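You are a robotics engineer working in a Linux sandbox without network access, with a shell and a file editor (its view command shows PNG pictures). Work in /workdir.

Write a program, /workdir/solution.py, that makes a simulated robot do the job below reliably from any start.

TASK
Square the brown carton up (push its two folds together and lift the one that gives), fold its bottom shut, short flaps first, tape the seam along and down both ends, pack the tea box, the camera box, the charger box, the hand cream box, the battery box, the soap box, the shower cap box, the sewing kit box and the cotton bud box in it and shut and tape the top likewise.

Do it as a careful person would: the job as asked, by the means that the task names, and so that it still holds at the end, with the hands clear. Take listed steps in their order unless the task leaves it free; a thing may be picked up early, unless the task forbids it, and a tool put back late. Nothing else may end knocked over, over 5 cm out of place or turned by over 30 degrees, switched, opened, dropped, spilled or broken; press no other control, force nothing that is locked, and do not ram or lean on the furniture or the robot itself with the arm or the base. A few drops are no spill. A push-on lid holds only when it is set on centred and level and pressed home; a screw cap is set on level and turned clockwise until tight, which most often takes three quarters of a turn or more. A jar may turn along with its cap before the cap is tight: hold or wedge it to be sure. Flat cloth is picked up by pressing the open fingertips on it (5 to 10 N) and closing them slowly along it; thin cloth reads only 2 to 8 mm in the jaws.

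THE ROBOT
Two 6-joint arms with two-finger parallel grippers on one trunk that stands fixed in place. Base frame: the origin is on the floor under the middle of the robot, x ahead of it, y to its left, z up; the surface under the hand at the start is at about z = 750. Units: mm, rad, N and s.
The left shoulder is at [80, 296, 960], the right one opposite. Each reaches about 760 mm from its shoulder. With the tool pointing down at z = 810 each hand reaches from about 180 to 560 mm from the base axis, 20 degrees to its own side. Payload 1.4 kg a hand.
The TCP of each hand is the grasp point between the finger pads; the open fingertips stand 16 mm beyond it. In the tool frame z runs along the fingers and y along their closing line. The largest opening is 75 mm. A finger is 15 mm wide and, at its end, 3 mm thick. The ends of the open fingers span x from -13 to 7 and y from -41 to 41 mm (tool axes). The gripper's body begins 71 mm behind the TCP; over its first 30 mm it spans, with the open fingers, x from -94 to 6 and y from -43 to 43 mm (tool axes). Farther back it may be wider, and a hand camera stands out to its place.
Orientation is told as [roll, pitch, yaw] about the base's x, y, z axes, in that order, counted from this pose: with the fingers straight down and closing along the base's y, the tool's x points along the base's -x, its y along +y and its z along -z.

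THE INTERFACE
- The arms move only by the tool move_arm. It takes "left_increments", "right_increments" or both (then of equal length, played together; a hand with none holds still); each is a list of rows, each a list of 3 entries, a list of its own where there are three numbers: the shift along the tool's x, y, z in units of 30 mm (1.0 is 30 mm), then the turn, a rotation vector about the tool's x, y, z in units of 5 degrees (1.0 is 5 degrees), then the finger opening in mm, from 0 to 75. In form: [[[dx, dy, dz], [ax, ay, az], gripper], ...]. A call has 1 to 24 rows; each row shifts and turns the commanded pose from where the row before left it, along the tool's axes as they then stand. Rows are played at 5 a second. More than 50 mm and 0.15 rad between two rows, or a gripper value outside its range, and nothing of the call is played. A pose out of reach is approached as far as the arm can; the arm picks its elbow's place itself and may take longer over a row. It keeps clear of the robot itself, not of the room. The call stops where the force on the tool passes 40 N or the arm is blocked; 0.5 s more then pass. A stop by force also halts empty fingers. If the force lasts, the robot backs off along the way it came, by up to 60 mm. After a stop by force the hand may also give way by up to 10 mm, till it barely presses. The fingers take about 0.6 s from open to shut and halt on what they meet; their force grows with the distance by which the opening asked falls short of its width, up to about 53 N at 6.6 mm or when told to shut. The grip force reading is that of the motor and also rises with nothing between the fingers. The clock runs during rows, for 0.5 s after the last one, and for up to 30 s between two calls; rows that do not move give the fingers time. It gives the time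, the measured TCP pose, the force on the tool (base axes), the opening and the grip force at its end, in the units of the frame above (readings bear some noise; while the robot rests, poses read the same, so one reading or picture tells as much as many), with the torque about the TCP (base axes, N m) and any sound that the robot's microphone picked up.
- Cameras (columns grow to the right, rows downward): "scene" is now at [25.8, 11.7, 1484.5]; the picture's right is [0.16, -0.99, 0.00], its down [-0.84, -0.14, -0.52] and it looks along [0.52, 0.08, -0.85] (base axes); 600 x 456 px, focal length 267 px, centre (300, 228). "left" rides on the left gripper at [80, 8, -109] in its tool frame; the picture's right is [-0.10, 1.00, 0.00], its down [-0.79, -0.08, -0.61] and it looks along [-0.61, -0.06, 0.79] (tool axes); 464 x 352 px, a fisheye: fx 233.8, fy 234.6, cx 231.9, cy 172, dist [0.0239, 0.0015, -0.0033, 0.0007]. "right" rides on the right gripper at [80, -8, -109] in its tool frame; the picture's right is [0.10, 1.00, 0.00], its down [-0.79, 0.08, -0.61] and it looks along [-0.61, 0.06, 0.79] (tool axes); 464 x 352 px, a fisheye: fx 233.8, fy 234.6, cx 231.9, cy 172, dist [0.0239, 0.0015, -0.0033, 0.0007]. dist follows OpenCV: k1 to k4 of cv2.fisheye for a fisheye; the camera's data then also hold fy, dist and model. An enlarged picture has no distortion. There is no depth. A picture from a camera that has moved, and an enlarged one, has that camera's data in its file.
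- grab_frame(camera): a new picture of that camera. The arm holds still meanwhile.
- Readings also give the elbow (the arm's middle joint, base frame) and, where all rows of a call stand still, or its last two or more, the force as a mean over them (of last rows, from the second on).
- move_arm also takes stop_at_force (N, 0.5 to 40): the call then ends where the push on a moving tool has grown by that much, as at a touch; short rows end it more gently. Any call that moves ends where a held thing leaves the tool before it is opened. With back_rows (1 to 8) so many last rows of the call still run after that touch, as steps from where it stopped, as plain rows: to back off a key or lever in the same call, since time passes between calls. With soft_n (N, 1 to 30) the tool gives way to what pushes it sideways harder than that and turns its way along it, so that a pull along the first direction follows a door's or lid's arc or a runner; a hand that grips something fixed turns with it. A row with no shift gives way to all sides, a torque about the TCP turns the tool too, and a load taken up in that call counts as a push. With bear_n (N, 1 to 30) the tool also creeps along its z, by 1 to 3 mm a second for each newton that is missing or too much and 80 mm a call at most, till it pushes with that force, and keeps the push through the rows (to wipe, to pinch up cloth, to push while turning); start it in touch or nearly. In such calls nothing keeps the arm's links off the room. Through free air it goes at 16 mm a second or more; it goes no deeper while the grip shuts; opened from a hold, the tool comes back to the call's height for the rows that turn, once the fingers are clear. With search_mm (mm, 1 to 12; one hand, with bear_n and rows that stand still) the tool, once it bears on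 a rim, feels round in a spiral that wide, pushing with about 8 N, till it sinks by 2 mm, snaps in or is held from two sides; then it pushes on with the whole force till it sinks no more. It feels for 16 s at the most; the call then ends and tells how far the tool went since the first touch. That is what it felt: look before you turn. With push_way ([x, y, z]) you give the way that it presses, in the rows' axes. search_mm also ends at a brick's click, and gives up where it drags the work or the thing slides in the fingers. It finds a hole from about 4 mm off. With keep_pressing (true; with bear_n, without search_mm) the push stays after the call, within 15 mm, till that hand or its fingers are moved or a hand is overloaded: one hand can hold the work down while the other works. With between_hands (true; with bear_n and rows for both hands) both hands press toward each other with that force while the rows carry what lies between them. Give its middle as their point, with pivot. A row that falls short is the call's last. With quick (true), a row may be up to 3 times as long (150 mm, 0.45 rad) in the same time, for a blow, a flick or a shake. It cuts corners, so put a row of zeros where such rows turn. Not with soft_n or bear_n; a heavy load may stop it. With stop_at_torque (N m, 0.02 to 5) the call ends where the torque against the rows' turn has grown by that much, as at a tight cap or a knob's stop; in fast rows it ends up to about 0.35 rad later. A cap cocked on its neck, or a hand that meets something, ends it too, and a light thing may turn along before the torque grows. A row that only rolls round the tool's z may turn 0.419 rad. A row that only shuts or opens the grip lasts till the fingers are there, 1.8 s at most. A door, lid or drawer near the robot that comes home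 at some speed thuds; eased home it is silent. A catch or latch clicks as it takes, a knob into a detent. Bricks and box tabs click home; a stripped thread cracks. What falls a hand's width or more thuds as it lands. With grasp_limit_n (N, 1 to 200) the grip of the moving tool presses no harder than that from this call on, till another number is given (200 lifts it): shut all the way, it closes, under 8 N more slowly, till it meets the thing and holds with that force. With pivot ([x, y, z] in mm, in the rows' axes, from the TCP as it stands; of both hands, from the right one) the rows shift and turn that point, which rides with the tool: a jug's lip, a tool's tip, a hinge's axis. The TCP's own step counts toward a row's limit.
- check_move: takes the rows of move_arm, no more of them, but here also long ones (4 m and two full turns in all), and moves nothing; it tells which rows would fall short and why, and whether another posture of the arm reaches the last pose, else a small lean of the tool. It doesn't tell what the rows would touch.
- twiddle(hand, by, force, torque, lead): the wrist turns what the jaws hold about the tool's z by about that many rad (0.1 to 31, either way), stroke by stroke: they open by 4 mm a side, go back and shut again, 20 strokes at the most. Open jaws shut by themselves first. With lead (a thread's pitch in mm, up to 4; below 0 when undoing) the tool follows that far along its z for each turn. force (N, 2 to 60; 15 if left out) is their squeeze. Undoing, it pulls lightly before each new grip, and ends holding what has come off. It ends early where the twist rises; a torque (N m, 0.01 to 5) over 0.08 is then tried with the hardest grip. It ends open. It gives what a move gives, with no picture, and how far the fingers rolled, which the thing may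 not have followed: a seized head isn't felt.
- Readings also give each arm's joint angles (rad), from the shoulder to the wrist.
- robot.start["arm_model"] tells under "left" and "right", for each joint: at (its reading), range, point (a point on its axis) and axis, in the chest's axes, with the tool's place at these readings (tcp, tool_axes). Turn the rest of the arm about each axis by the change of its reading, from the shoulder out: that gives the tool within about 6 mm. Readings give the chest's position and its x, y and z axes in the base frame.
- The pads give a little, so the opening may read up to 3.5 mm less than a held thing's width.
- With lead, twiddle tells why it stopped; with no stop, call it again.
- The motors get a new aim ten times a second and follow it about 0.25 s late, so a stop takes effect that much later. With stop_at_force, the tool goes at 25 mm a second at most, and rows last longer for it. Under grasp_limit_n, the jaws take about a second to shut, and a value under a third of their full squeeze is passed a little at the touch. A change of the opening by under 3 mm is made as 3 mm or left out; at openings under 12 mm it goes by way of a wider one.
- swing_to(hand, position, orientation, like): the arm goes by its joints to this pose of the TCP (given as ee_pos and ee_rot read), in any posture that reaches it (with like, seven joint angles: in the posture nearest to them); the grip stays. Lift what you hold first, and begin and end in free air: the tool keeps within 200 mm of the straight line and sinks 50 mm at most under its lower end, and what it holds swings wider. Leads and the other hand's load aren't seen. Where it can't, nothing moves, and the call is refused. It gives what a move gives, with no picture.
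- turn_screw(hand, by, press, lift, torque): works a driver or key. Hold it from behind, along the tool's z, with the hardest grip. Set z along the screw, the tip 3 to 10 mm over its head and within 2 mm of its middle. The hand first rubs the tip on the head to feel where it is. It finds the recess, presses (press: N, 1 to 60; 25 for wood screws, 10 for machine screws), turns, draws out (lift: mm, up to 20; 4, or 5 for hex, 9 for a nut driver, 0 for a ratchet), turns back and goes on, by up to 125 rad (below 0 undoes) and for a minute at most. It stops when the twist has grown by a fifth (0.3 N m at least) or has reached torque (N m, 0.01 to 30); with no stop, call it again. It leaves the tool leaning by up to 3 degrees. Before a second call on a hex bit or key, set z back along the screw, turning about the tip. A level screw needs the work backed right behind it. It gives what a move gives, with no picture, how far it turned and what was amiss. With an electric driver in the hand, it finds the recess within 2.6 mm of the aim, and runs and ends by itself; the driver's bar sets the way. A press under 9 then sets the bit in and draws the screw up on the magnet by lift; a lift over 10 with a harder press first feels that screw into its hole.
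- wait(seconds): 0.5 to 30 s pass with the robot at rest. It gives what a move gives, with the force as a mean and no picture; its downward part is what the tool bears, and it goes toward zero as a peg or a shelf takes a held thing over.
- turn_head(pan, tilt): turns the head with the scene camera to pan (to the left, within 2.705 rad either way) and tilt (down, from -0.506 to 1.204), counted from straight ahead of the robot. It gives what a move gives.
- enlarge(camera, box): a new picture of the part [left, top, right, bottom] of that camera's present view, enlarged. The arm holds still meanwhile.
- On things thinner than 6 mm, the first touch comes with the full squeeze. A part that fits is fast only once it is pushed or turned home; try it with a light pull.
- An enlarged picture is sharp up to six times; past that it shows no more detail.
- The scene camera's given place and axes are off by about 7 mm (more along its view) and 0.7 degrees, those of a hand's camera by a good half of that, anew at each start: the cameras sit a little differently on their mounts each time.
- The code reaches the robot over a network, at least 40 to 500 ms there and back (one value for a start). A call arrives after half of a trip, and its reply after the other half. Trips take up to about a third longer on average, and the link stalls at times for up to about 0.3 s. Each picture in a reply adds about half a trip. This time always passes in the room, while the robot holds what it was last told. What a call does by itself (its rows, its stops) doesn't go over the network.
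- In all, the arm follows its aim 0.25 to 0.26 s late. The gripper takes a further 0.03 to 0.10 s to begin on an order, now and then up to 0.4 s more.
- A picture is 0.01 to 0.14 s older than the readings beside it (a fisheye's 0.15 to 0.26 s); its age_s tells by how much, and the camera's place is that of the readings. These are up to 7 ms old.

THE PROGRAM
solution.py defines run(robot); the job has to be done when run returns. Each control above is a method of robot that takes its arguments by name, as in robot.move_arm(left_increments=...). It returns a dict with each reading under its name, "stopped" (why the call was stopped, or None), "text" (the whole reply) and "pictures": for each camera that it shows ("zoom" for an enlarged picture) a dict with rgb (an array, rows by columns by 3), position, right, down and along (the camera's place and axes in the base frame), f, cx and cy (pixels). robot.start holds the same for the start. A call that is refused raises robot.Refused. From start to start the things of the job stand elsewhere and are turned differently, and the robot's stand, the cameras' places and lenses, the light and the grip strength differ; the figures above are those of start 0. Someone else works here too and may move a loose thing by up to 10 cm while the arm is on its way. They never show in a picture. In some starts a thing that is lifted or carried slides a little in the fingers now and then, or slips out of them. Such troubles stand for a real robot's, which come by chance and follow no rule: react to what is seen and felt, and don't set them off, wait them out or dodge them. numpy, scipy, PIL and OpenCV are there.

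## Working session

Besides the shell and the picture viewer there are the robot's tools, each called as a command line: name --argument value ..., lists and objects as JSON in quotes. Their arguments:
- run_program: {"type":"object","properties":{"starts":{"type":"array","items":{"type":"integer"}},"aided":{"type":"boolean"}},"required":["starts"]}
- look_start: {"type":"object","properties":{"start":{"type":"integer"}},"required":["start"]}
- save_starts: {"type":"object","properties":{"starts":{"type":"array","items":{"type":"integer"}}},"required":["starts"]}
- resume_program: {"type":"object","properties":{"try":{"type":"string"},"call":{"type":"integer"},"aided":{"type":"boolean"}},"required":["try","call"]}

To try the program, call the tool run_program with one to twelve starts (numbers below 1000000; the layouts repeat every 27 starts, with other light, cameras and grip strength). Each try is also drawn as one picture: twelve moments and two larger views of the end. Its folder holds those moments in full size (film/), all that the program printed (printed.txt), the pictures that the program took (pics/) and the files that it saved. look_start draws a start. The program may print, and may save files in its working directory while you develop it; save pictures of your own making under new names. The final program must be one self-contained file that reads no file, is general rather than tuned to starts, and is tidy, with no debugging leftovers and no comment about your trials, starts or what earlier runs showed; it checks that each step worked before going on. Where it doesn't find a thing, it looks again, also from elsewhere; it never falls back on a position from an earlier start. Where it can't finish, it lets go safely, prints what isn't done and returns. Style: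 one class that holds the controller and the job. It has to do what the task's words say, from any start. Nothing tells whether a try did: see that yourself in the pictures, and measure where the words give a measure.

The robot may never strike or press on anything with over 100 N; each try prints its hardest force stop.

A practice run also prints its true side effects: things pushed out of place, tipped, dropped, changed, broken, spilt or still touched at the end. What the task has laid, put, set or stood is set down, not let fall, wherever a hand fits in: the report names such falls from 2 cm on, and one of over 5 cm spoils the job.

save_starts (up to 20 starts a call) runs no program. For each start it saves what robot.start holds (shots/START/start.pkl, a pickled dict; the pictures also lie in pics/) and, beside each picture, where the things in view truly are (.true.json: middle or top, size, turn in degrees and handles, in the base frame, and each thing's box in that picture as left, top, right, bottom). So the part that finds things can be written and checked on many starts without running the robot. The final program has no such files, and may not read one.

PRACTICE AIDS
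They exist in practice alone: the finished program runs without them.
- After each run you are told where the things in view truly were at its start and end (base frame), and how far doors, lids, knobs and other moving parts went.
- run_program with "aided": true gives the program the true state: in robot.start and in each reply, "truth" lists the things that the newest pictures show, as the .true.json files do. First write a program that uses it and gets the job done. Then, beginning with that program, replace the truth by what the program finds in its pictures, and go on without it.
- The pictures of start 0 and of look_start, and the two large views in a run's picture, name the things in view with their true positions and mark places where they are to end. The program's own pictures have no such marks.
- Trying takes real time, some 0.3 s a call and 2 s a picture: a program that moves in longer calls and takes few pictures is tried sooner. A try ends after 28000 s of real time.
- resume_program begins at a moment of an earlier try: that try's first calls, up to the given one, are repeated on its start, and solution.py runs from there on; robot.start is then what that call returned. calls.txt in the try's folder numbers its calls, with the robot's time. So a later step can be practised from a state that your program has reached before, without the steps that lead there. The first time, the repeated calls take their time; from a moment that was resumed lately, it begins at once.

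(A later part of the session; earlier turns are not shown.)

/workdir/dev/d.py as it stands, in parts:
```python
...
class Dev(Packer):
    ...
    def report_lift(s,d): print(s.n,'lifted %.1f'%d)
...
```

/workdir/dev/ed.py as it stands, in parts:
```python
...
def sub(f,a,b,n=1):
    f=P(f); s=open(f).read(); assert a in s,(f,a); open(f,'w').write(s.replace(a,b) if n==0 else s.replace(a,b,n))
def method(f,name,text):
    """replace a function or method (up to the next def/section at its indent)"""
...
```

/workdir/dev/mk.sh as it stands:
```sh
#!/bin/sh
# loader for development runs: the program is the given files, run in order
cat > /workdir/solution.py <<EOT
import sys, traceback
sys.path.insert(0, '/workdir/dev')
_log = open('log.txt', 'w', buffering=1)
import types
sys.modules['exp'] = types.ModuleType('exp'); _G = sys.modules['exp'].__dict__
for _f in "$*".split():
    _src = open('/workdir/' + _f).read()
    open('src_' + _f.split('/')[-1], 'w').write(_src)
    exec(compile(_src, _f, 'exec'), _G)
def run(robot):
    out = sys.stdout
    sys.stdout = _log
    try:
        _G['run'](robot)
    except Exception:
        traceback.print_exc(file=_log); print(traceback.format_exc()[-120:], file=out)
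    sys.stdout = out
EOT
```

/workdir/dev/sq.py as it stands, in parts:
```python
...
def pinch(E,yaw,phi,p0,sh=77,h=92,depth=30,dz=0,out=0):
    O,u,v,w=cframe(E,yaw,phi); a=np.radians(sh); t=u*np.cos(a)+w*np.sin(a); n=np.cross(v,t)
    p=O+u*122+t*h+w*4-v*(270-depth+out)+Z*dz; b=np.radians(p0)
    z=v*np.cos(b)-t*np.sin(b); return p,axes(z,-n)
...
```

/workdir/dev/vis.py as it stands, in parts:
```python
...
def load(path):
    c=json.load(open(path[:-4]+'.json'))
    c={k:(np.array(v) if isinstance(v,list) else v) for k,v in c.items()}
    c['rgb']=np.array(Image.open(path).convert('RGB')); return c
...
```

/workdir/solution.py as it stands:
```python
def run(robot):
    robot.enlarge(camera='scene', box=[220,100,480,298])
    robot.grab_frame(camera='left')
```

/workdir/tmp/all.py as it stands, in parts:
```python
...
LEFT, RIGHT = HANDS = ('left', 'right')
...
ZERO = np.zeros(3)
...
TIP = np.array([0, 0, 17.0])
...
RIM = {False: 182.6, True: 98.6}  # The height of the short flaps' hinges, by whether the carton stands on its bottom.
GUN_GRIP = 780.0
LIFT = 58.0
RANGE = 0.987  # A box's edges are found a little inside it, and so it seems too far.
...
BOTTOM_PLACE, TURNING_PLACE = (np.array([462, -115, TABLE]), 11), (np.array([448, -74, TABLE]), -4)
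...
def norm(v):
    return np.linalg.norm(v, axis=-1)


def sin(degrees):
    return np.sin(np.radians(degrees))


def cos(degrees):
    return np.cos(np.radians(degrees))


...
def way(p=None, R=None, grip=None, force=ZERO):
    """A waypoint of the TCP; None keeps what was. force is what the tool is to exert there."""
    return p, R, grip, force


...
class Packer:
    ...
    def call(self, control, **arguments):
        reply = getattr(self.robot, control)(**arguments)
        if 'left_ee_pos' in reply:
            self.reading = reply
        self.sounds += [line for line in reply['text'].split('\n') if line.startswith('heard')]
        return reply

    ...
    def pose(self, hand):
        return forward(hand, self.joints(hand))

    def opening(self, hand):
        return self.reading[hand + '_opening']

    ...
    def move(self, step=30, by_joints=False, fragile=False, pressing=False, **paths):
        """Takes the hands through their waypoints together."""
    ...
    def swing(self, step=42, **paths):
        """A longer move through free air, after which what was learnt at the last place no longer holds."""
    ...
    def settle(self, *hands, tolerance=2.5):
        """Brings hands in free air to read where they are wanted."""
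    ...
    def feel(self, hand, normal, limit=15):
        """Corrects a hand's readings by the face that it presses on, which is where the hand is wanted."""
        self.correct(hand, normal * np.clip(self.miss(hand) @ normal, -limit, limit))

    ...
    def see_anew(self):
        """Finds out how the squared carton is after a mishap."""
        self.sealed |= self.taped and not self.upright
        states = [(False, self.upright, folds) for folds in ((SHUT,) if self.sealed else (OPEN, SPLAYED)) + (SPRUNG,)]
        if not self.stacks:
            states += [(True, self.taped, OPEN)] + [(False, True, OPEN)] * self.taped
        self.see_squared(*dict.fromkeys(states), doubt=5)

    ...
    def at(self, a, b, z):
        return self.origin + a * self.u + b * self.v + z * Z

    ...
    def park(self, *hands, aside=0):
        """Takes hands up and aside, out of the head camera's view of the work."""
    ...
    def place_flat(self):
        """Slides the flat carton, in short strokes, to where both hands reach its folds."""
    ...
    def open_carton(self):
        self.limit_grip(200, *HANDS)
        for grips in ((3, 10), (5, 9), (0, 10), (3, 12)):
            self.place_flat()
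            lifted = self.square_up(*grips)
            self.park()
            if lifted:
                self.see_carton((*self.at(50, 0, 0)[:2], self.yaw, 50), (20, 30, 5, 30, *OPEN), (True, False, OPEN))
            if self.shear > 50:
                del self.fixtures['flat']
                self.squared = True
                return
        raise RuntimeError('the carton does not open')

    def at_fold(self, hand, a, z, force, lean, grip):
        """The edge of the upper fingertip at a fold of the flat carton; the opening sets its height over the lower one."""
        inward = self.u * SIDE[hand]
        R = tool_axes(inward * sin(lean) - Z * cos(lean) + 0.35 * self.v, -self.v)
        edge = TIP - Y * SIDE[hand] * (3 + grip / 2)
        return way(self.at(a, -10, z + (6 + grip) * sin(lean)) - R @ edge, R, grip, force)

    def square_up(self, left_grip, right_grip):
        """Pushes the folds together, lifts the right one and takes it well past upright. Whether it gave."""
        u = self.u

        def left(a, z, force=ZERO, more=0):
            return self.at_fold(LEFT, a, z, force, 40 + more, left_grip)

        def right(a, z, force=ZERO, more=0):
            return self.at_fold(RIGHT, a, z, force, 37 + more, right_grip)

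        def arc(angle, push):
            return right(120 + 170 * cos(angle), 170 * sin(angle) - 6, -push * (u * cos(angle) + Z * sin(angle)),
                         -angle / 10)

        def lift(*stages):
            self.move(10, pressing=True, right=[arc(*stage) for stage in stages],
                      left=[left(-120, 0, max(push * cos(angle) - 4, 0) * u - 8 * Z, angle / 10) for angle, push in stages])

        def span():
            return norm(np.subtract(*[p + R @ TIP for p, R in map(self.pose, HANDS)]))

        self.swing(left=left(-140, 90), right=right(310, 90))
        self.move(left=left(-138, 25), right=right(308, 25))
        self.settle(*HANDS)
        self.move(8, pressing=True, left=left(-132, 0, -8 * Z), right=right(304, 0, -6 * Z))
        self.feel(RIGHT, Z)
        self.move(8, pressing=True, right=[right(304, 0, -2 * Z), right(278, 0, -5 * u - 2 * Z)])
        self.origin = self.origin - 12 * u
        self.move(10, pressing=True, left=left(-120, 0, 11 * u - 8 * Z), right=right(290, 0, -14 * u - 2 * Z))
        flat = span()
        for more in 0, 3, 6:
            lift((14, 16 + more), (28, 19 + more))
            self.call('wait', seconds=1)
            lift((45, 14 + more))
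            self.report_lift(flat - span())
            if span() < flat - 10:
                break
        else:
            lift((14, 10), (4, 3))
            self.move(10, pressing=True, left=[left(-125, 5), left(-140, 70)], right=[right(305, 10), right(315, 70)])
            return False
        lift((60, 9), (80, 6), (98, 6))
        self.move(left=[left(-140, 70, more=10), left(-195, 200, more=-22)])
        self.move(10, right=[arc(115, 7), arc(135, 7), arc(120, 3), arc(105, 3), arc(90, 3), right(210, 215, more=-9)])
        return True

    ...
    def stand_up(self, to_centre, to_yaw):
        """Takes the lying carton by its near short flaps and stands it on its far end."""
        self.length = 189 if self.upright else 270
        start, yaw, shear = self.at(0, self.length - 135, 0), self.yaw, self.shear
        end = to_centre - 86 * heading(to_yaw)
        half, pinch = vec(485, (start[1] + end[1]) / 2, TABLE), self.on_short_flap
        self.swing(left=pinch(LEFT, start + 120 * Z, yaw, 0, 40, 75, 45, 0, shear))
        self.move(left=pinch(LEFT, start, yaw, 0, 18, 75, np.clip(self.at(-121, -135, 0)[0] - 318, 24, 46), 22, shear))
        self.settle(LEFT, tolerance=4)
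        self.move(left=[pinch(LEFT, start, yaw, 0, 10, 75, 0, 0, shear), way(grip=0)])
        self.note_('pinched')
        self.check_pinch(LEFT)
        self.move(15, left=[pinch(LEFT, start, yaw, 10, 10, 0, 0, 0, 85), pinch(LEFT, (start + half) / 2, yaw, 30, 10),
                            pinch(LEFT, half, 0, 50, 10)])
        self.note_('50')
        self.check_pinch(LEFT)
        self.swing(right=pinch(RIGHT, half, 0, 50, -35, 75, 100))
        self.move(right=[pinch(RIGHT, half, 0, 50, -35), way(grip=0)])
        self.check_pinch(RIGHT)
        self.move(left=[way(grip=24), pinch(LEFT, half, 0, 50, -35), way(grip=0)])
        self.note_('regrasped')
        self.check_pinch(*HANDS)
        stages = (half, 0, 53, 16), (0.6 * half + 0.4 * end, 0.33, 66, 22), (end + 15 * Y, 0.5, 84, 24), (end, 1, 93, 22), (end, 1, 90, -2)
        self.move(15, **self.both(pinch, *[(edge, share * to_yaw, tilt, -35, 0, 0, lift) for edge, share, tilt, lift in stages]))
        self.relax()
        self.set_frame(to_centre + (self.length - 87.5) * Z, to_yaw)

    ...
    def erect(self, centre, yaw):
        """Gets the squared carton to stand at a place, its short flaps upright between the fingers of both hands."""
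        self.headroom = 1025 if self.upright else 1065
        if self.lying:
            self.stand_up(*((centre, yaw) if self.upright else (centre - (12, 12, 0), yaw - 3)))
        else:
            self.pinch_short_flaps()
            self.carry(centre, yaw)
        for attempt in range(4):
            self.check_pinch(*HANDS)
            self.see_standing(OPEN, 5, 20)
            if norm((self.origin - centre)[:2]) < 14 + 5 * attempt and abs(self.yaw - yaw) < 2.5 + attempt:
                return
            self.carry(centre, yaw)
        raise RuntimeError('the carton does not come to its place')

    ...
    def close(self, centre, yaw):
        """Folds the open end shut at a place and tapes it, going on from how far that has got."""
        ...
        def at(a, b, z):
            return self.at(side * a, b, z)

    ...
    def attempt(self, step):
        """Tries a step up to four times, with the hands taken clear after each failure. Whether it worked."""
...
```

View /workdir/tmp/a.png

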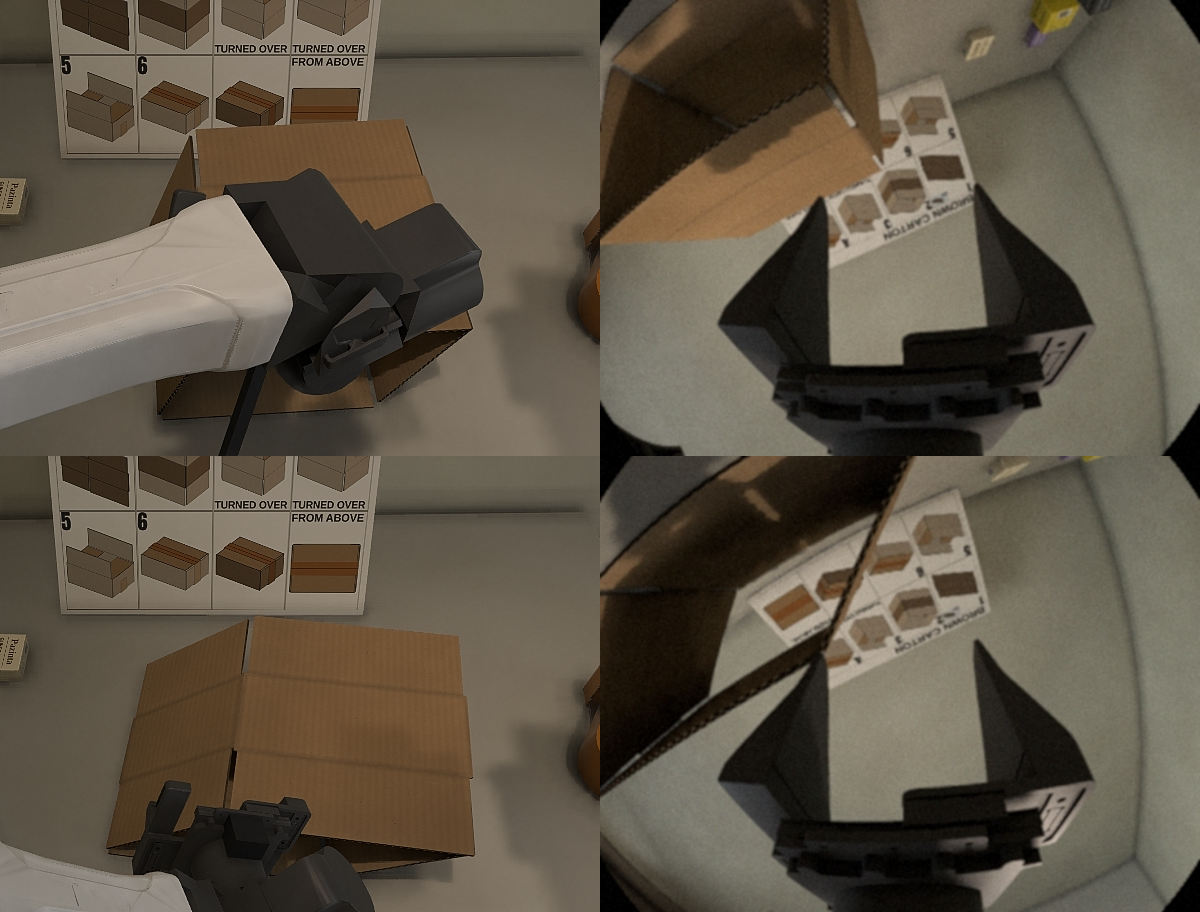

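```bash
cd /workdir && sed -n '/def see_flat/,$p' src/c_look.py
```

```text
    def see_flat(self, centre, spread):
        yaw = self.flat.yaw if 'flat' in self.fixtures else self.table.yaw
        self.see_carton((*centre[:2], yaw, 2), (spread, spread, 18, 0, *OPEN), (True, False, OPEN))
        self.flat = self.fixtures['flat'] = Block(self.at(85, 0, 0), self.yaw, vec(136, 205, 12))

    def on_table(self, ahead, left):
        """A point given from the middle of the table's front edge."""
        return self.table.centre + turn(Z, self.table.yaw) @ vec(ahead - 256, left, 0)

    def see_table(self):
        """Finds the table, and with it the leaflet on it and the wall and the door's lever beside it."""
        self.head = self.look('scene')
        self.table, self.table_tint = find_table(self.head)
        for name, (ahead, left, *half, lean) in FIXTURES.items():
            self.fixtures[name] = Block(self.on_table(ahead, left), self.table.yaw, vec(*half), lean)

    def take_stock(self):
        """Finds the boxes and the carton, and calibrates the arms and cameras on the boxes."""
        self.rise()
        self.call('turn_head', pan=0, tilt=1.0)
        self.see_table()
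        self.find_boxes(*[name for name in BOXES if name not in PALE])
        self.find_boxes(*PALE)
        self.see_flat(self.on_table(165, -55), 60)
        self.calibrate({hand: self.survey(hand) for hand in HANDS})
        self.see_table()
        self.see_flat(self.flat.centre, 15)
        self.lay_out()

    def lay_out(self):
        """Chooses where the carton is squared, where the tape gun lies ready, and on which hand's side the boxes wait."""
        askew = max(-10 - self.table.yaw, 0)
        lane = np.clip(self.origin[1] - 30, -130, -75) + 2.2 * askew
        self.flat_place = vec(500 - 0.8 * askew, lane, TABLE), -0.56 * askew
        for azimuth in np.arange(np.degrees(np.arcsin((lane - 215) / 450)), -90, -2):
            self.gun_place = np.r_[(arm_base(RIGHT) + 450 * heading(azimuth))[:2], GUN_GRIP], azimuth + 70
            if gap(self.fixtures['leaflet'], corners(gun_block(*self.gun_place), (-1, 0, 1), (-1, 1), (0,))).min() > 40:
                break
        self.packer = max(HANDS, key=lambda hand: len(self.stowing_spots(hand, 15)))

    # ---------------------------------------------------------------- calibration

    def vantage(self, hand, pitch, roll):
        """The pose with that wrist from which the hand's camera sees most of the boxes near by."""
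        p = grid(np.arange(340, 620, 30), SIDE[hand] * np.arange(-30, 330, 30), (915,))
        out = heading(bearing((p - arm_base(hand)).T))
        R = tool_axes(out * cos(pitch) - Z * sin(pitch), -out) @ turn(Z, roll * SIDE[hand])
        local = (np.array([box.centre for box in self.boxes.values()]) - p[:, None]) @ R - vec(80, 0, -109)
        tilt, aside = np.degrees(np.arctan2(-local[..., 0], local[..., 2])), np.abs(unit(local)[..., 1])
        worth = (tilt > 2) * (tilt < 45) * (aside < 0.65) * np.where(tilt > 28, 0.4, 1) * 300 / np.maximum(norm(local), 260)
        best = np.argmax(worth.sum(1) - 0.1 * self.awkwardness(hand, '', p, R, 75)[0])
        return way(p[best], R[best], 75)

    def sightings(self, view):
        """Where the boxes in a hand camera's view are, as the camera's present pose has it."""
        def outline(box):
            return box.centre + EDGES[:, ::3].reshape(-1, 3) * box.half @ turn(Z, -box.yaw)

        def open_to_view(name, box):
            rays = outline(box) + np.linspace(0, 0.5, 12)[:, None, None] * (view.position - outline(box))
            free = np.min([gap(other, rays).min(0) for key, other in self.boxes.items() if key != name], 0) > 0
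            return (free * sample(view.clear, project(view, outline(box)))).mean()

        def score(x, reach):
            Q = spin(x[:, :3])
            return sum(box_score(view, box.half, view.position + x[:, 3:] + Q @ (box.centre - view.position),
                                 Q @ turn(Z, box.yaw), reach) for box in near.values())

        near = {name: box for name, box in self.boxes.items()
                if norm(box.centre - view.position) < 480 and open_to_view(name, box) > 0.5}
        if len(near) < 2:
            return {}
        x = climb(score, np.zeros(6), (2.5, 2.5, 2.5, 8, 8, 6), 20, 240)[0]
        Q = spin(x[:3])
        given, view = view, view._replace(position=view.position - Q.T @ x[3:], axes=Q.T @ view.axes)
        fits = {name: fit_box(view, box, (3, 3, 3, 3)) for name, box in near.items() if open_to_view(name, box) > 0.8}
        return {name: given.position + Q @ (box.centre - view.position) for name, (box, score) in fits.items() if score > 1}

    def survey(self, hand):
        """What the hand's camera sees of the boxes and of its own fingertips, in the tool frame."""
        seen, views = [], []
        for pitch, roll in (80, 0), (72, -85), (52, 0), (66, 70):
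            self.swing(**{hand: self.vantage(hand, pitch, roll)})
            view, (p, R) = self.look(hand), self.pose(hand)
            views.append(view.sharp[..., 2])
            seen += [(self.joints(hand), name, RANGE * (point - view.position) @ R) for name, point in self.sightings(view).items()]
        guesses = project(view, p + FINGERTIPS @ R.T)
        pixels = np.array([fingertip_pixel(np.max(views, 0), guess) for guess in guesses])
        tips = sight(view, pixels) @ view.axes.T @ R if abs(np.diff((pixels - guesses)[:, 1])) < 6 else np.zeros((2, 3))
        self.park(hand)
        return seen, tips, (view.position - p) @ R

    def calibrate(self, surveys):
        """Finds the errors of the joints' readings and of the three cameras' mounts."""
        def boxes(error):
            eye, rays = self.head.position + self.head.axes @ error[:3], centres - self.head.position
            rays = rays @ self.head.axes @ spin(error[3:]).T @ self.head.axes.T
            return dict(zip(self.boxes, eye + rays * (centres[:, 2:] - eye[2]) / rays[:, 2:]))

        def residuals(x):
            places, parts = boxes(x[:6]), []
            for hand, error in zip(HANDS, x[6:].reshape(2, 12)):
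                seen, tips, eye = surveys[hand]
                joints, names, rays = map(np.array, zip(*seen))
                p, R = forward(hand, joints + np.radians(error[:6]))
                eye, rays = eye + error[6:9], rays @ spin(error[9:]).T
                miss = np.einsum('nji,nj->ni', R, [places[name] for name in names] - p) - eye - rays
                miss -= 0.75 * unit(rays) * (miss * unit(rays)).sum(1, keepdims=True)
                parts += [miss * 90 / norm(rays)[:, None], 2 * np.cross(FINGERTIPS - eye, tips @ spin(error[9:]).T)]
            return np.concatenate(parts)

        centres = np.array([box.centre for box in self.boxes.values()])
        x = refine(residuals, vec(4, 4, 9, *[0.4] * 3, *[0.45, 0.6, 0.8, 1.3, 1.3, 1.6, 5, 3, 6, 0.3, 0.3, 0.3] * 2))
        if np.median(norm(residuals(x))) > 2:
            raise RuntimeError('the cameras do not agree on where the boxes are')
        self.mount['scene'] = x[:6]
        self.boxes = {name: self.boxes[name]._replace(centre=centre) for name, centre in boxes(x[:6]).items()}
        for hand, error in zip(HANDS, x[6:].reshape(2, 12)):
            self.offset[hand], self.mount[hand] = np.radians(error[:6]), error[6:]
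            self.want[hand] = way(*self.pose(hand), self.want[hand][2])
```

```bash
cd /workdir && sed -n '1,/def see_flat/p' src/c_look.py
```

```text
    # ---------------------------------------------------------------- looking

    def view_of(self, camera, picture):
        """The picture with its camera's corrected pose, and the robot marked as hiding things."""
        view, mount = make_view(picture), self.mount[camera]
        if camera == 'scene':
            view = view._replace(position=view.position + view.axes @ mount[:3], axes=view.axes @ spin(mount[3:]))
        else:
            (read_p, read_R), (p, R) = self.read_pose(camera), self.pose(camera)
            view = view._replace(position=p + R @ (read_R.T @ (view.position - read_p) + mount[:3]),
                                 axes=R @ spin(mount[3:]) @ read_R.T @ view.axes)
        for hand in HANDS:
            p, R = self.pose(hand)
            finger, other, body, camera_part = hand_parts(self.opening(hand))
            for part in finger, other, grid((-97, 0), (-75, 75), (-62, -90)):
                hide(view, p + part @ R.T)
            if hand != camera:
                ball = unit(grid(*[(-1, -0.4, 0.4, 1)] * 3)) * 55
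                wrist, elbow = p - R @ vec(44, 0, 200), vec(*self.reading[hand + '_elbow'])
                for part in (p + body @ R.T, p + np.r_[camera_part, [(0, 0, -120)]] @ R.T,
                             np.r_[wrist + ball, elbow + ball], np.r_[elbow + ball, arm_base(hand) + ball]):
                    hide(view, part)
        return view

    def look(self, camera):
        return self.view_of(camera, self.call('grab_frame', camera=camera)['pictures'][camera])

    def zoom(self, centre, radius):
        """The head camera's enlarged view of a place."""
        whole = 2 * self.head.middle + 1
        half = whole / whole[0] * min(self.head.focal[0] * radius / norm(centre - self.head.position) * 1.35, whole[0] / 2)
        middle = np.clip(project(self.head, centre), half, whole - half)
        reply = self.call('enlarge', camera='scene', box=[int(edge) for edge in (*(middle - half), *(middle + half))])
        view = self.view_of('scene', reply['pictures']['zoom'])
        hide(view, corners(PLATFORM, (0, 0.9), (-0.96, 0.96), (0.8,)))
        return view

    def overlook(self, attempt):
        """The right hand camera's view from high up, farther round to the right with each attempt."""
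        out = heading(-9 - 36 * (attempt % 3))
        self.swing(right=tip_way(np.r_[(arm_base(RIGHT) + 260 * out)[:2], self.headroom], tool_axes(0.3 * out - Z, -out)))
        return self.look(RIGHT)

    def spot_box(self, view, name, sides=1):
        """The best match for a box in a view, and its score: where it was, lying anywhere free, or tipped over."""
        was, tint = self.boxes.get(name), self.table_tint if view.dist is None else ground_tint(view)
        best = None, 0
        if was:
            box, score = fit_box(view, was, (5, 5, 0, 5))
            best = box, 1.25 * score * likeness(view, name, box, tint)
        taken = [block for other, block in self.obstacles(name).items() if other != 'flat']
        if name in PALE:  # A patch of table between other boxes has a pale box's tint, and edges all round.
            view = view._replace(clear=view.clear.copy())
            for other in self.boxes.keys() - {name}:
                hide(view, corners(self.boxes[other], *[(-1, 1)] * 3))
        for side in range(sides * (best[1] < 1.2)):
            box, score = find_box(view, name, np.roll(BOXES[name], side) / 2, self.table, tint, taken)
            if box and was:
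                score *= 0.8 if norm(box.centre - was.centre) < 130 else 0.7
            best = max(best, (box, score * (0.85 if side else 1)), key=lambda match: match[1])
        return best

    def find_boxes(self, *needed):
        """Looks for the boxes on the table. Those that are not needed keep their places if they are hidden."""
        best = dict.fromkeys((*self.boxes, *needed), (None, 0))
        for attempt in range(4):
            views = [self.zoom(vec(*place, TABLE), 270 + 40 * attempt) for place in ((480, 270), (560, -110))]
            if attempt and self.flat_place:
                views += self.look(LEFT), self.overlook(attempt - (self.packer == LEFT))
                self.park(RIGHT)
            for view, name in product(views, best):
                if 'carton' in self.fixtures:
                    hide(view, corners(self.fixtures['carton'], (-0.9, 0.9), (-0.74, 0.74), (0, 0.95)))
                if best[name][1] < 1.4 and (name in needed or not attempt):
                    best[name] = max(best[name], self.spot_box(view, name, 3 if attempt else 1), key=lambda match: match[1])
            found = {name: box for name, (box, score) in best.items() if score > 0.9 - 0.07 * attempt * (name in needed)}
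            if set(needed) <= set(found):
                return self.boxes.update(found)
            self.park(aside=(60, -60, -120, 0)[attempt])
        raise RuntimeError('cannot find the ' + ', '.join(set(needed) - set(found)) + ' box')

    def see_carton(self, place, spread, *states):
        """Finds the carton near a place (x, y, yaw, shear) in one of the states (lying, upright, folds); sets the frame."""
        def sealed(fit):
            return self.sealed and min(fit.x[5:]) > 70

        def merit(fit):
            tape = 0.4 + 1.6 * taped_share(view, self.table_tint, fit.x[:3] + RIM[fit.stance[1]] * Z, fit.x[3])
            return fit.explained * (0.1 + fit.quality) ** 2 * (tape if sealed(fit) else 1) * (1.12 if fit is fits[0] else 1)

        place, spread = np.insert(vec(*place), 2, TABLE), np.insert(vec(*spread), 2, 0) + 0.01
        shifts = np.pad(np.r_[[ZERO], 45 * heading(np.arange(0, 360, 90))], ((0, 0), (0, 6)))
        for attempt in range(4):
            guesses = [(state[:2], np.r_[place, state[2]]) for state in states]
            view = self.zoom(np.mean([carton_panels(x[None], stance) for stance, x in guesses], (0, 1, 2, 3)), 200 + 2 * spread[0])
            brown = brownness(view, self.table, self.table_tint)
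            fit = fit_carton(view, brown, *guesses[0], spread)
            if len(states) > 1 or fit.quality < 0.74:
                fits = [fit_carton(view, brown, stance, x + shift, spread) for stance, x in guesses for shift in shifts]
                fit = max(fits, key=merit)
            refolded = None if fit.stance[0] or sealed(fit) else other_folds(view, fit.stance, fit.x)
            if refolded is not None:
                fit = fit_carton(view, brown, fit.stance, refolded, np.minimum(spread, (8, 8, 0.01, 3, 3, 3, 3, 3, 3)))
            self.report_carton(guesses[0][1], fit)
            if fit.quality > 0.66 - 0.03 * attempt and norm(fit.x[:2] - place[:2]) < 60:
                break
            place[:2], spread[[0, 1, 3]], spread[5:] = fit.x[:2], (45, 45, 15), np.minimum(2 * spread[5:], 12)
        else:
            raise RuntimeError('cannot make out the carton')
        (self.lying, self.upright), self.shear, self.folds, self.sealed = fit.stance, fit.x[4], fit.x[5:], sealed(fit)
        shift = -85 * cos(self.shear) * heading(fit.x[3] - 90) if self.lying else RIM[self.upright] * Z
        self.set_frame(fit.x[:3] + shift, fit.x[3])

    def see_standing(self, folds, doubt, moved=12):
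        """Finds the standing carton again, given how doubtful its folds and its place are."""
        spread = moved, moved, moved / 2.5, 0 if self.taped else moved / 2.4, *np.broadcast_to(doubt, 4)
        self.see_carton((*self.origin[:2], self.yaw, 90), spread, (False, self.upright, folds))

    def see_squared(self, *states, doubt=3):
        """Finds the squared carton when it may have slid or tipped into one of the states."""
        self.see_carton((*self.origin[:2], self.yaw, 90), (22, 22, 9, 0 if self.taped else 20, *[doubt] * 4), *states)

    def see_anew(self):
        """Finds out how the squared carton is after a mishap."""
        self.sealed |= self.taped and not self.upright
        states = [(False, self.upright, folds) for folds in ((SHUT,) if self.sealed else (OPEN, SPLAYED)) + (SPRUNG,)]
        if not self.stacks:
            states += [(True, self.taped, OPEN)] + [(False, True, OPEN)] * self.taped
        self.see_squared(*dict.fromkeys(states), doubt=5)

    def see_flat(self, centre, spread):
```

```bash
cd /workdir && cp -r src tmp/src_171 && cat dev/ed.py && cat > tmp/e.py <<'EOF'
import sys; sys.path.insert(0,'dev')
from ed import *
sub('d_job',"""        self.swing(left=pinch(LEFT, start + 120 * Z, yaw, 0, 40, 75, 45, 0, shear))
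        self.move(left=pinch(LEFT, start, yaw, 0, 18, 75, np.clip(self.at(-121, -135, 0)[0] - 318, 24, 46), 22, shear))
        self.settle(LEFT, tolerance=4)
        self.move(left=[pinch(LEFT, start, yaw, 0, 10, 75, 0, 0, shear), way(grip=0)])
""","""        room = np.clip(self.at(-121, -135, 0)[0] - 318, 24, 46)
        self.swing(left=pinch(LEFT, start, yaw, 0, 40, 75, room + 42, 105, shear))
        self.move(left=pinch(LEFT, start, yaw, 0, 33, 75, room + 38, -8, shear))
        self.settle(LEFT, tolerance=4)
        self.move(left=[pinch(LEFT, start, yaw, 0, 18, 75, room, 8, shear), pinch(LEFT, start, yaw, 0, 10, 75, 0, 0, shear),
                        way(grip=0)])
""")
sub('d_job',"""            self.place_flat()
            lifted = self.square_up(*grips)
""","""            if self.shear < AJAR:
                self.place_flat()
            lifted = self.square_up(*grips)
""")
sub('d_job',"del self.fixtures['flat']","self.fixtures.pop('flat', None)")
sub('d_job',"""        self.headroom = 1025 if self.upright else 1065
        if self.lying:
""","""        if self.lying and self.shear <= 50:
            self.open_carton()
        self.headroom = 1025 if self.upright else 1065
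        if self.lying:
""")
method('d_job','square_up','''    def square_up(self, left_grip, right_grip):
        """Pushes the folds together, lifts the right one and takes it well past upright. Whether it gave."""
        u, shear = self.u, self.shear

        def left(a, z, force=ZERO, more=0):
            return self.at_fold(LEFT, a, z, force, 40 + more, left_grip)

        def right(a, z, force=ZERO, more=0):
            return self.at_fold(RIGHT, a, z, force, 37 + more, right_grip)

        def arc(angle, push, radius=170):
            return right(120 + radius * cos(angle), radius * sin(angle) - 6, -push * (u * cos(angle) + Z * sin(angle)),
                         -angle / 10)

        def lift(*stages):
            self.move(10, pressing=True, right=[arc(*stage) for stage in stages],
                      left=[left(-120, 0, max(push * cos(angle) - 4, 0) * u - 8 * Z, angle / 10) for angle, push in stages])

        def span():
            return norm(np.subtract(*[p + R @ TIP for p, R in map(self.pose, HANDS)]))

        def prise():
            self.swing(left=left(-140, 90), right=right(310, 90))
            self.move(left=left(-138, 25), right=right(308, 25))
            self.settle(*HANDS)
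            self.move(8, pressing=True, left=left(-132, 0, -8 * Z), right=right(304, 0, -6 * Z))
            self.feel(RIGHT, Z)
            self.move(8, pressing=True, right=[right(304, 0, -2 * Z), right(278, 0, -5 * u - 2 * Z)])
            self.origin = self.origin - 12 * u
            self.move(10, pressing=True, left=left(-120, 0, 11 * u - 8 * Z), right=right(290, 0, -14 * u - 2 * Z))
            flat = span()
            for more in 0, 3, 6:
                lift((14, 16 + more), (28, 19 + more))
                self.call('wait', seconds=1)
                lift((45, 14 + more))
                self.report_lift(flat - span())
                if span() < flat - 10:
                    return True
            return False

        if shear >= AJAR:
            self.swing(left=left(-145, 150), right=arc(shear + 15, 0, 260))
            self.move(left=left(-138, 25), right=arc(shear - 3, 0, 200))
            self.settle(*HANDS)
            self.move(8, pressing=True, left=left(-130, 0, -8 * Z), right=arc(shear - 3, 3))
            lift((shear, 8), (52, 9))
        elif not prise():
            lift((14, 10), (4, 3))
            self.move(10, pressing=True, left=[left(-125, 5), left(-140, 70)], right=[right(305, 10), right(315, 70)])
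            return False
        lift((60, 9), (80, 6), (98, 6))
        self.move(left=[left(-140, 70, more=10), left(-195, 200, more=-22)])
        self.move(10, right=[arc(115, 7), arc(135, 7), arc(120, 3), arc(105, 3), arc(90, 3), right(210, 215, more=-9)])
        return True
''')
sub('a_head',"GUN_GRIP = 780.0\n","AJAR = 12  # From this angle between its walls on, the lying carton no longer counts as flat.\nGUN_GRIP = 780.0\n")
EOF
python3 tmp/e.py; cat src/*.py > tmp/all.py
cat > dev/e4.py <<'EOF'
# resume after a trouble: state from checkpoint CK, motion state from the readings
_run=run
def run(robot):
    s=Dev(robot); keep={k:s.__dict__[k] for k in('sent','trim','felt','drift','contact','load','taken')}
    s.__dict__.update(pickle.load(open(glob.glob('/workdir/runs/'+CK)[0],'rb'))); s.__dict__.update(keep); s.tr=0
    s.want={h:way(*s.pose(h),min(75.,s.opening(h))) for h in HANDS}; s.astray=set(HANDS); s.park()
    AFTER(s)
EOF
cat > dev/e3.py <<'EOF'
STOP='stand'; CK='171_start1107/ck_170_*'
def AFTER(s):
    s.see_anew(); s.attempt(lambda:s.close(*BOTTOM_PLACE))
EOF
dev/mk.sh tmp/all.py dev/d.py dev/e1.py dev/e3.py dev/e4.py
```

```text
def P(f):
    return '/workdir/'+(f if '.' in f else 'src/'+f+'.py')
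def sub(f,a,b,n=1):
    f=P(f); s=open(f).read(); assert a in s,(f,a); open(f,'w').write(s.replace(a,b) if n==0 else s.replace(a,b,n))
def method(f,name,text):
    """replace a function or method (up to the next def/section at its indent)"""
    import re
    f=P(f); s=open(f).read(); m=re.search(r'^( *)(@staticmethod\n *)?def '+name+r'\(',s,re.M); assert m,(f,name); ind=m[1]
    e=re.search(r'\n\n+(?= {0,%d}\S)'%len(ind),s[m.end():]); 
    pos=m.end()
    while e and len(re.match(r' *',s[pos+e.end():])[0])>len(ind): pos+=e.end(); e=re.search(r'\n\n+(?= {0,%d}\S)'%len(ind),s[pos:])
    end=pos+e.start() if e else len(s.rstrip('\n'))
    text=text.strip('\n'); open(f,'w').write(s[:m.start()]+text+s[end:] if text else s[:m.start()]+s[end:].lstrip('\n'))
```

resume_program --try "171_start1107" --call 183

```text
start 1107: the program ran to its end; ended at 367 s after 30 calls; force stops 0; side effects: post carton left bottom is still touched; post carton right bottom is still touched; picture: runs/174_start1107/film.png
truly, at the start (base frame, mm): brown carton middle [375.0, -38.0, 752.0], turned -78.0 degrees; tea box middle [364.0, 145.0, 773.0], turned -100.0 degrees; brown carton inside top [331.0, -47.0, 838.0], turned -78.0 degrees; camera box middle [471.0, 197.0, 772.0], turned -64.0 degrees; charger box middle [549.0, 111.0, 767.0], turned 169.0 degrees; hand cream box middle [350.0, 265.0, 768.0], turned 124.0 degrees; battery box middle [646.0, 132.0, 764.0], turned 36.0 degrees; soap box middle [647.0, 229.0, 762.0], turned 177.0 degrees; shower cap box middle [362.0, 346.0, 762.0], turned -168.0 degrees; sewing kit box middle [495.0, 290.0, 760.0], turned 75.0 degrees; cotton bud box middle [628.0, -119.0, 761.0], turned -148.0 degrees; brown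 carton front bottom flap middle [283.0, -57.0, 752.0], turned to 0.0 degrees (shut 90.0, open 0.0); brown carton left bottom flap middle [279.0, -22.0, 759.0], turned to 0.0 degrees (shut 90.0, open 0.0); brown carton left wall middle [367.0, -4.0, 759.0], turned to 2.0 degrees (shut 90.0, open 0.0); brown carton back bottom flap middle [317.0, -223.0, 762.0], turned to 0.0 degrees (shut 90.0, open 0.0); brown carton back wall middle [409.0, -205.0, 762.0], turned to 178.0 degrees (shut 90.0, open 0.0)
truly, at the end (base frame, mm): brown carton middle [370.0, -129.0, 888.0], turned -76.0 degrees; tea box middle [579.0, 369.0, 773.0], turned 9.0 degrees; brown carton inside top [453.0, -108.0, 935.0], turned -76.0 degrees; camera box middle [550.0, 466.0, 772.0], turned 20.0 degrees; charger box middle [362.0, 464.0, 767.0], turned -151.0 degrees; hand cream box middle [350.0, 265.0, 768.0], turned 124.0 degrees; battery box middle [456.0, 401.0, 764.0], turned 19.0 degrees; soap box middle [647.0, 229.0, 762.0], turned 177.0 degrees; shower cap box middle [362.0, 346.0, 762.0], turned -168.0 degrees; sewing kit box middle [495.0, 290.0, 760.0], turned 75.0 degrees; cotton bud box middle [677.0, 385.0, 761.0], turned -173.0 degrees; brown carton left bottom flap middle [425.0, -2.0, 982.0], turned to 1.5 degrees (shut 90.0, open 0.0); brown carton right bottom flap middle [484.0, -237.0, 978.0], turned to -0.4 degrees (shut 90.0, open 0.0); brown carton left wall middle [427.0, 1.0, 892.0], turned to 83.5 degrees (shut 90.0, open 0.0); brown carton right wall middle [485.0, -235.0, 888.0], turned to 83.5 degrees (shut 90.0, open 0.0); brown carton back bottom flap middle [540.0, -107.0, 985.0], turned to 0.8 degrees (shut 90.0, open 0.0)
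truly, parts that move: brown carton front bottom flap turns from 90 (shut) to 0 (open) degrees: 0 at the start, 0 to 0.9 on the way, 0.9 at the end; brown carton left bottom flap turns from 90 (shut) to 0 (open) degrees: 0 at the start, -3.2 to 1.5 on the way, 1.5 at the end; brown carton left wall turns from 90 (shut) to 0 (open) degrees: 2 at the start, 2 to 88.6 on the way, 83.5 at the end; brown carton back bottom flap turns from 90 (shut) to 0 (open) degrees: 0 at the start, 0 to 1.3 on the way, 0.8 at the end; brown carton back wall turns from 90 (shut) to 0 (open) degrees: 178 at the start, 100.9 to 178 on the way, 117.6 at the end; brown carton right bottom flap turns from 90 (shut) to 0 (open) degrees: 0 at the start, -0.4 to 3.5 on the way, -0.4 at the end; brown carton right wall turns from 90 (shut) to 0 (open) degrees: 34.2 at the start, 34.2 to 88.6 on the way, 83.5 at the end; brown carton back top flap turns from 90 (shut) to 0 (open) degrees: 0 at the start, 0 to 0 on the way, 0 at the end
3.py", line 3, in <lambda>
  File "tmp/all.py", line 1784, in close
  File "dev/e1.py", line 11, in g
SystemError: stop
```

```bash
cd /workdir && head -30 runs/174*/log.txt | cut -c1-200
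```

```text
174 carton 489 -111 -19 35 -5 5 1 -1 L q=0.94 
TROUBLE 181 close:1784 erect:1400 open_carton:1270 square_up:1338 move:691 leg:747
Trouble: the left hand cannot reach [563. 153. 967.]
190 carton 504 -74 -20 64 -1 0 -6 3 L q=0.84 
200 carton 462 -116 13 85 S q=0.92 
--ck 200 stand t 367.2
Traceback (most recent call last):
  File "solution.py", line 14, in run
    _G['run'](robot)
    ~~~~~~~~~^^^^^^^
  File "dev/e4.py", line 7, in run
  File "dev/e3.py", line 3, in AFTER
  File "tmp/all.py", line 2296, in attempt
  File "dev/e3.py", line 3, in <lambda>
  File "tmp/all.py", line 1784, in close
  File "dev/e1.py", line 11, in g
SystemError: stop
```

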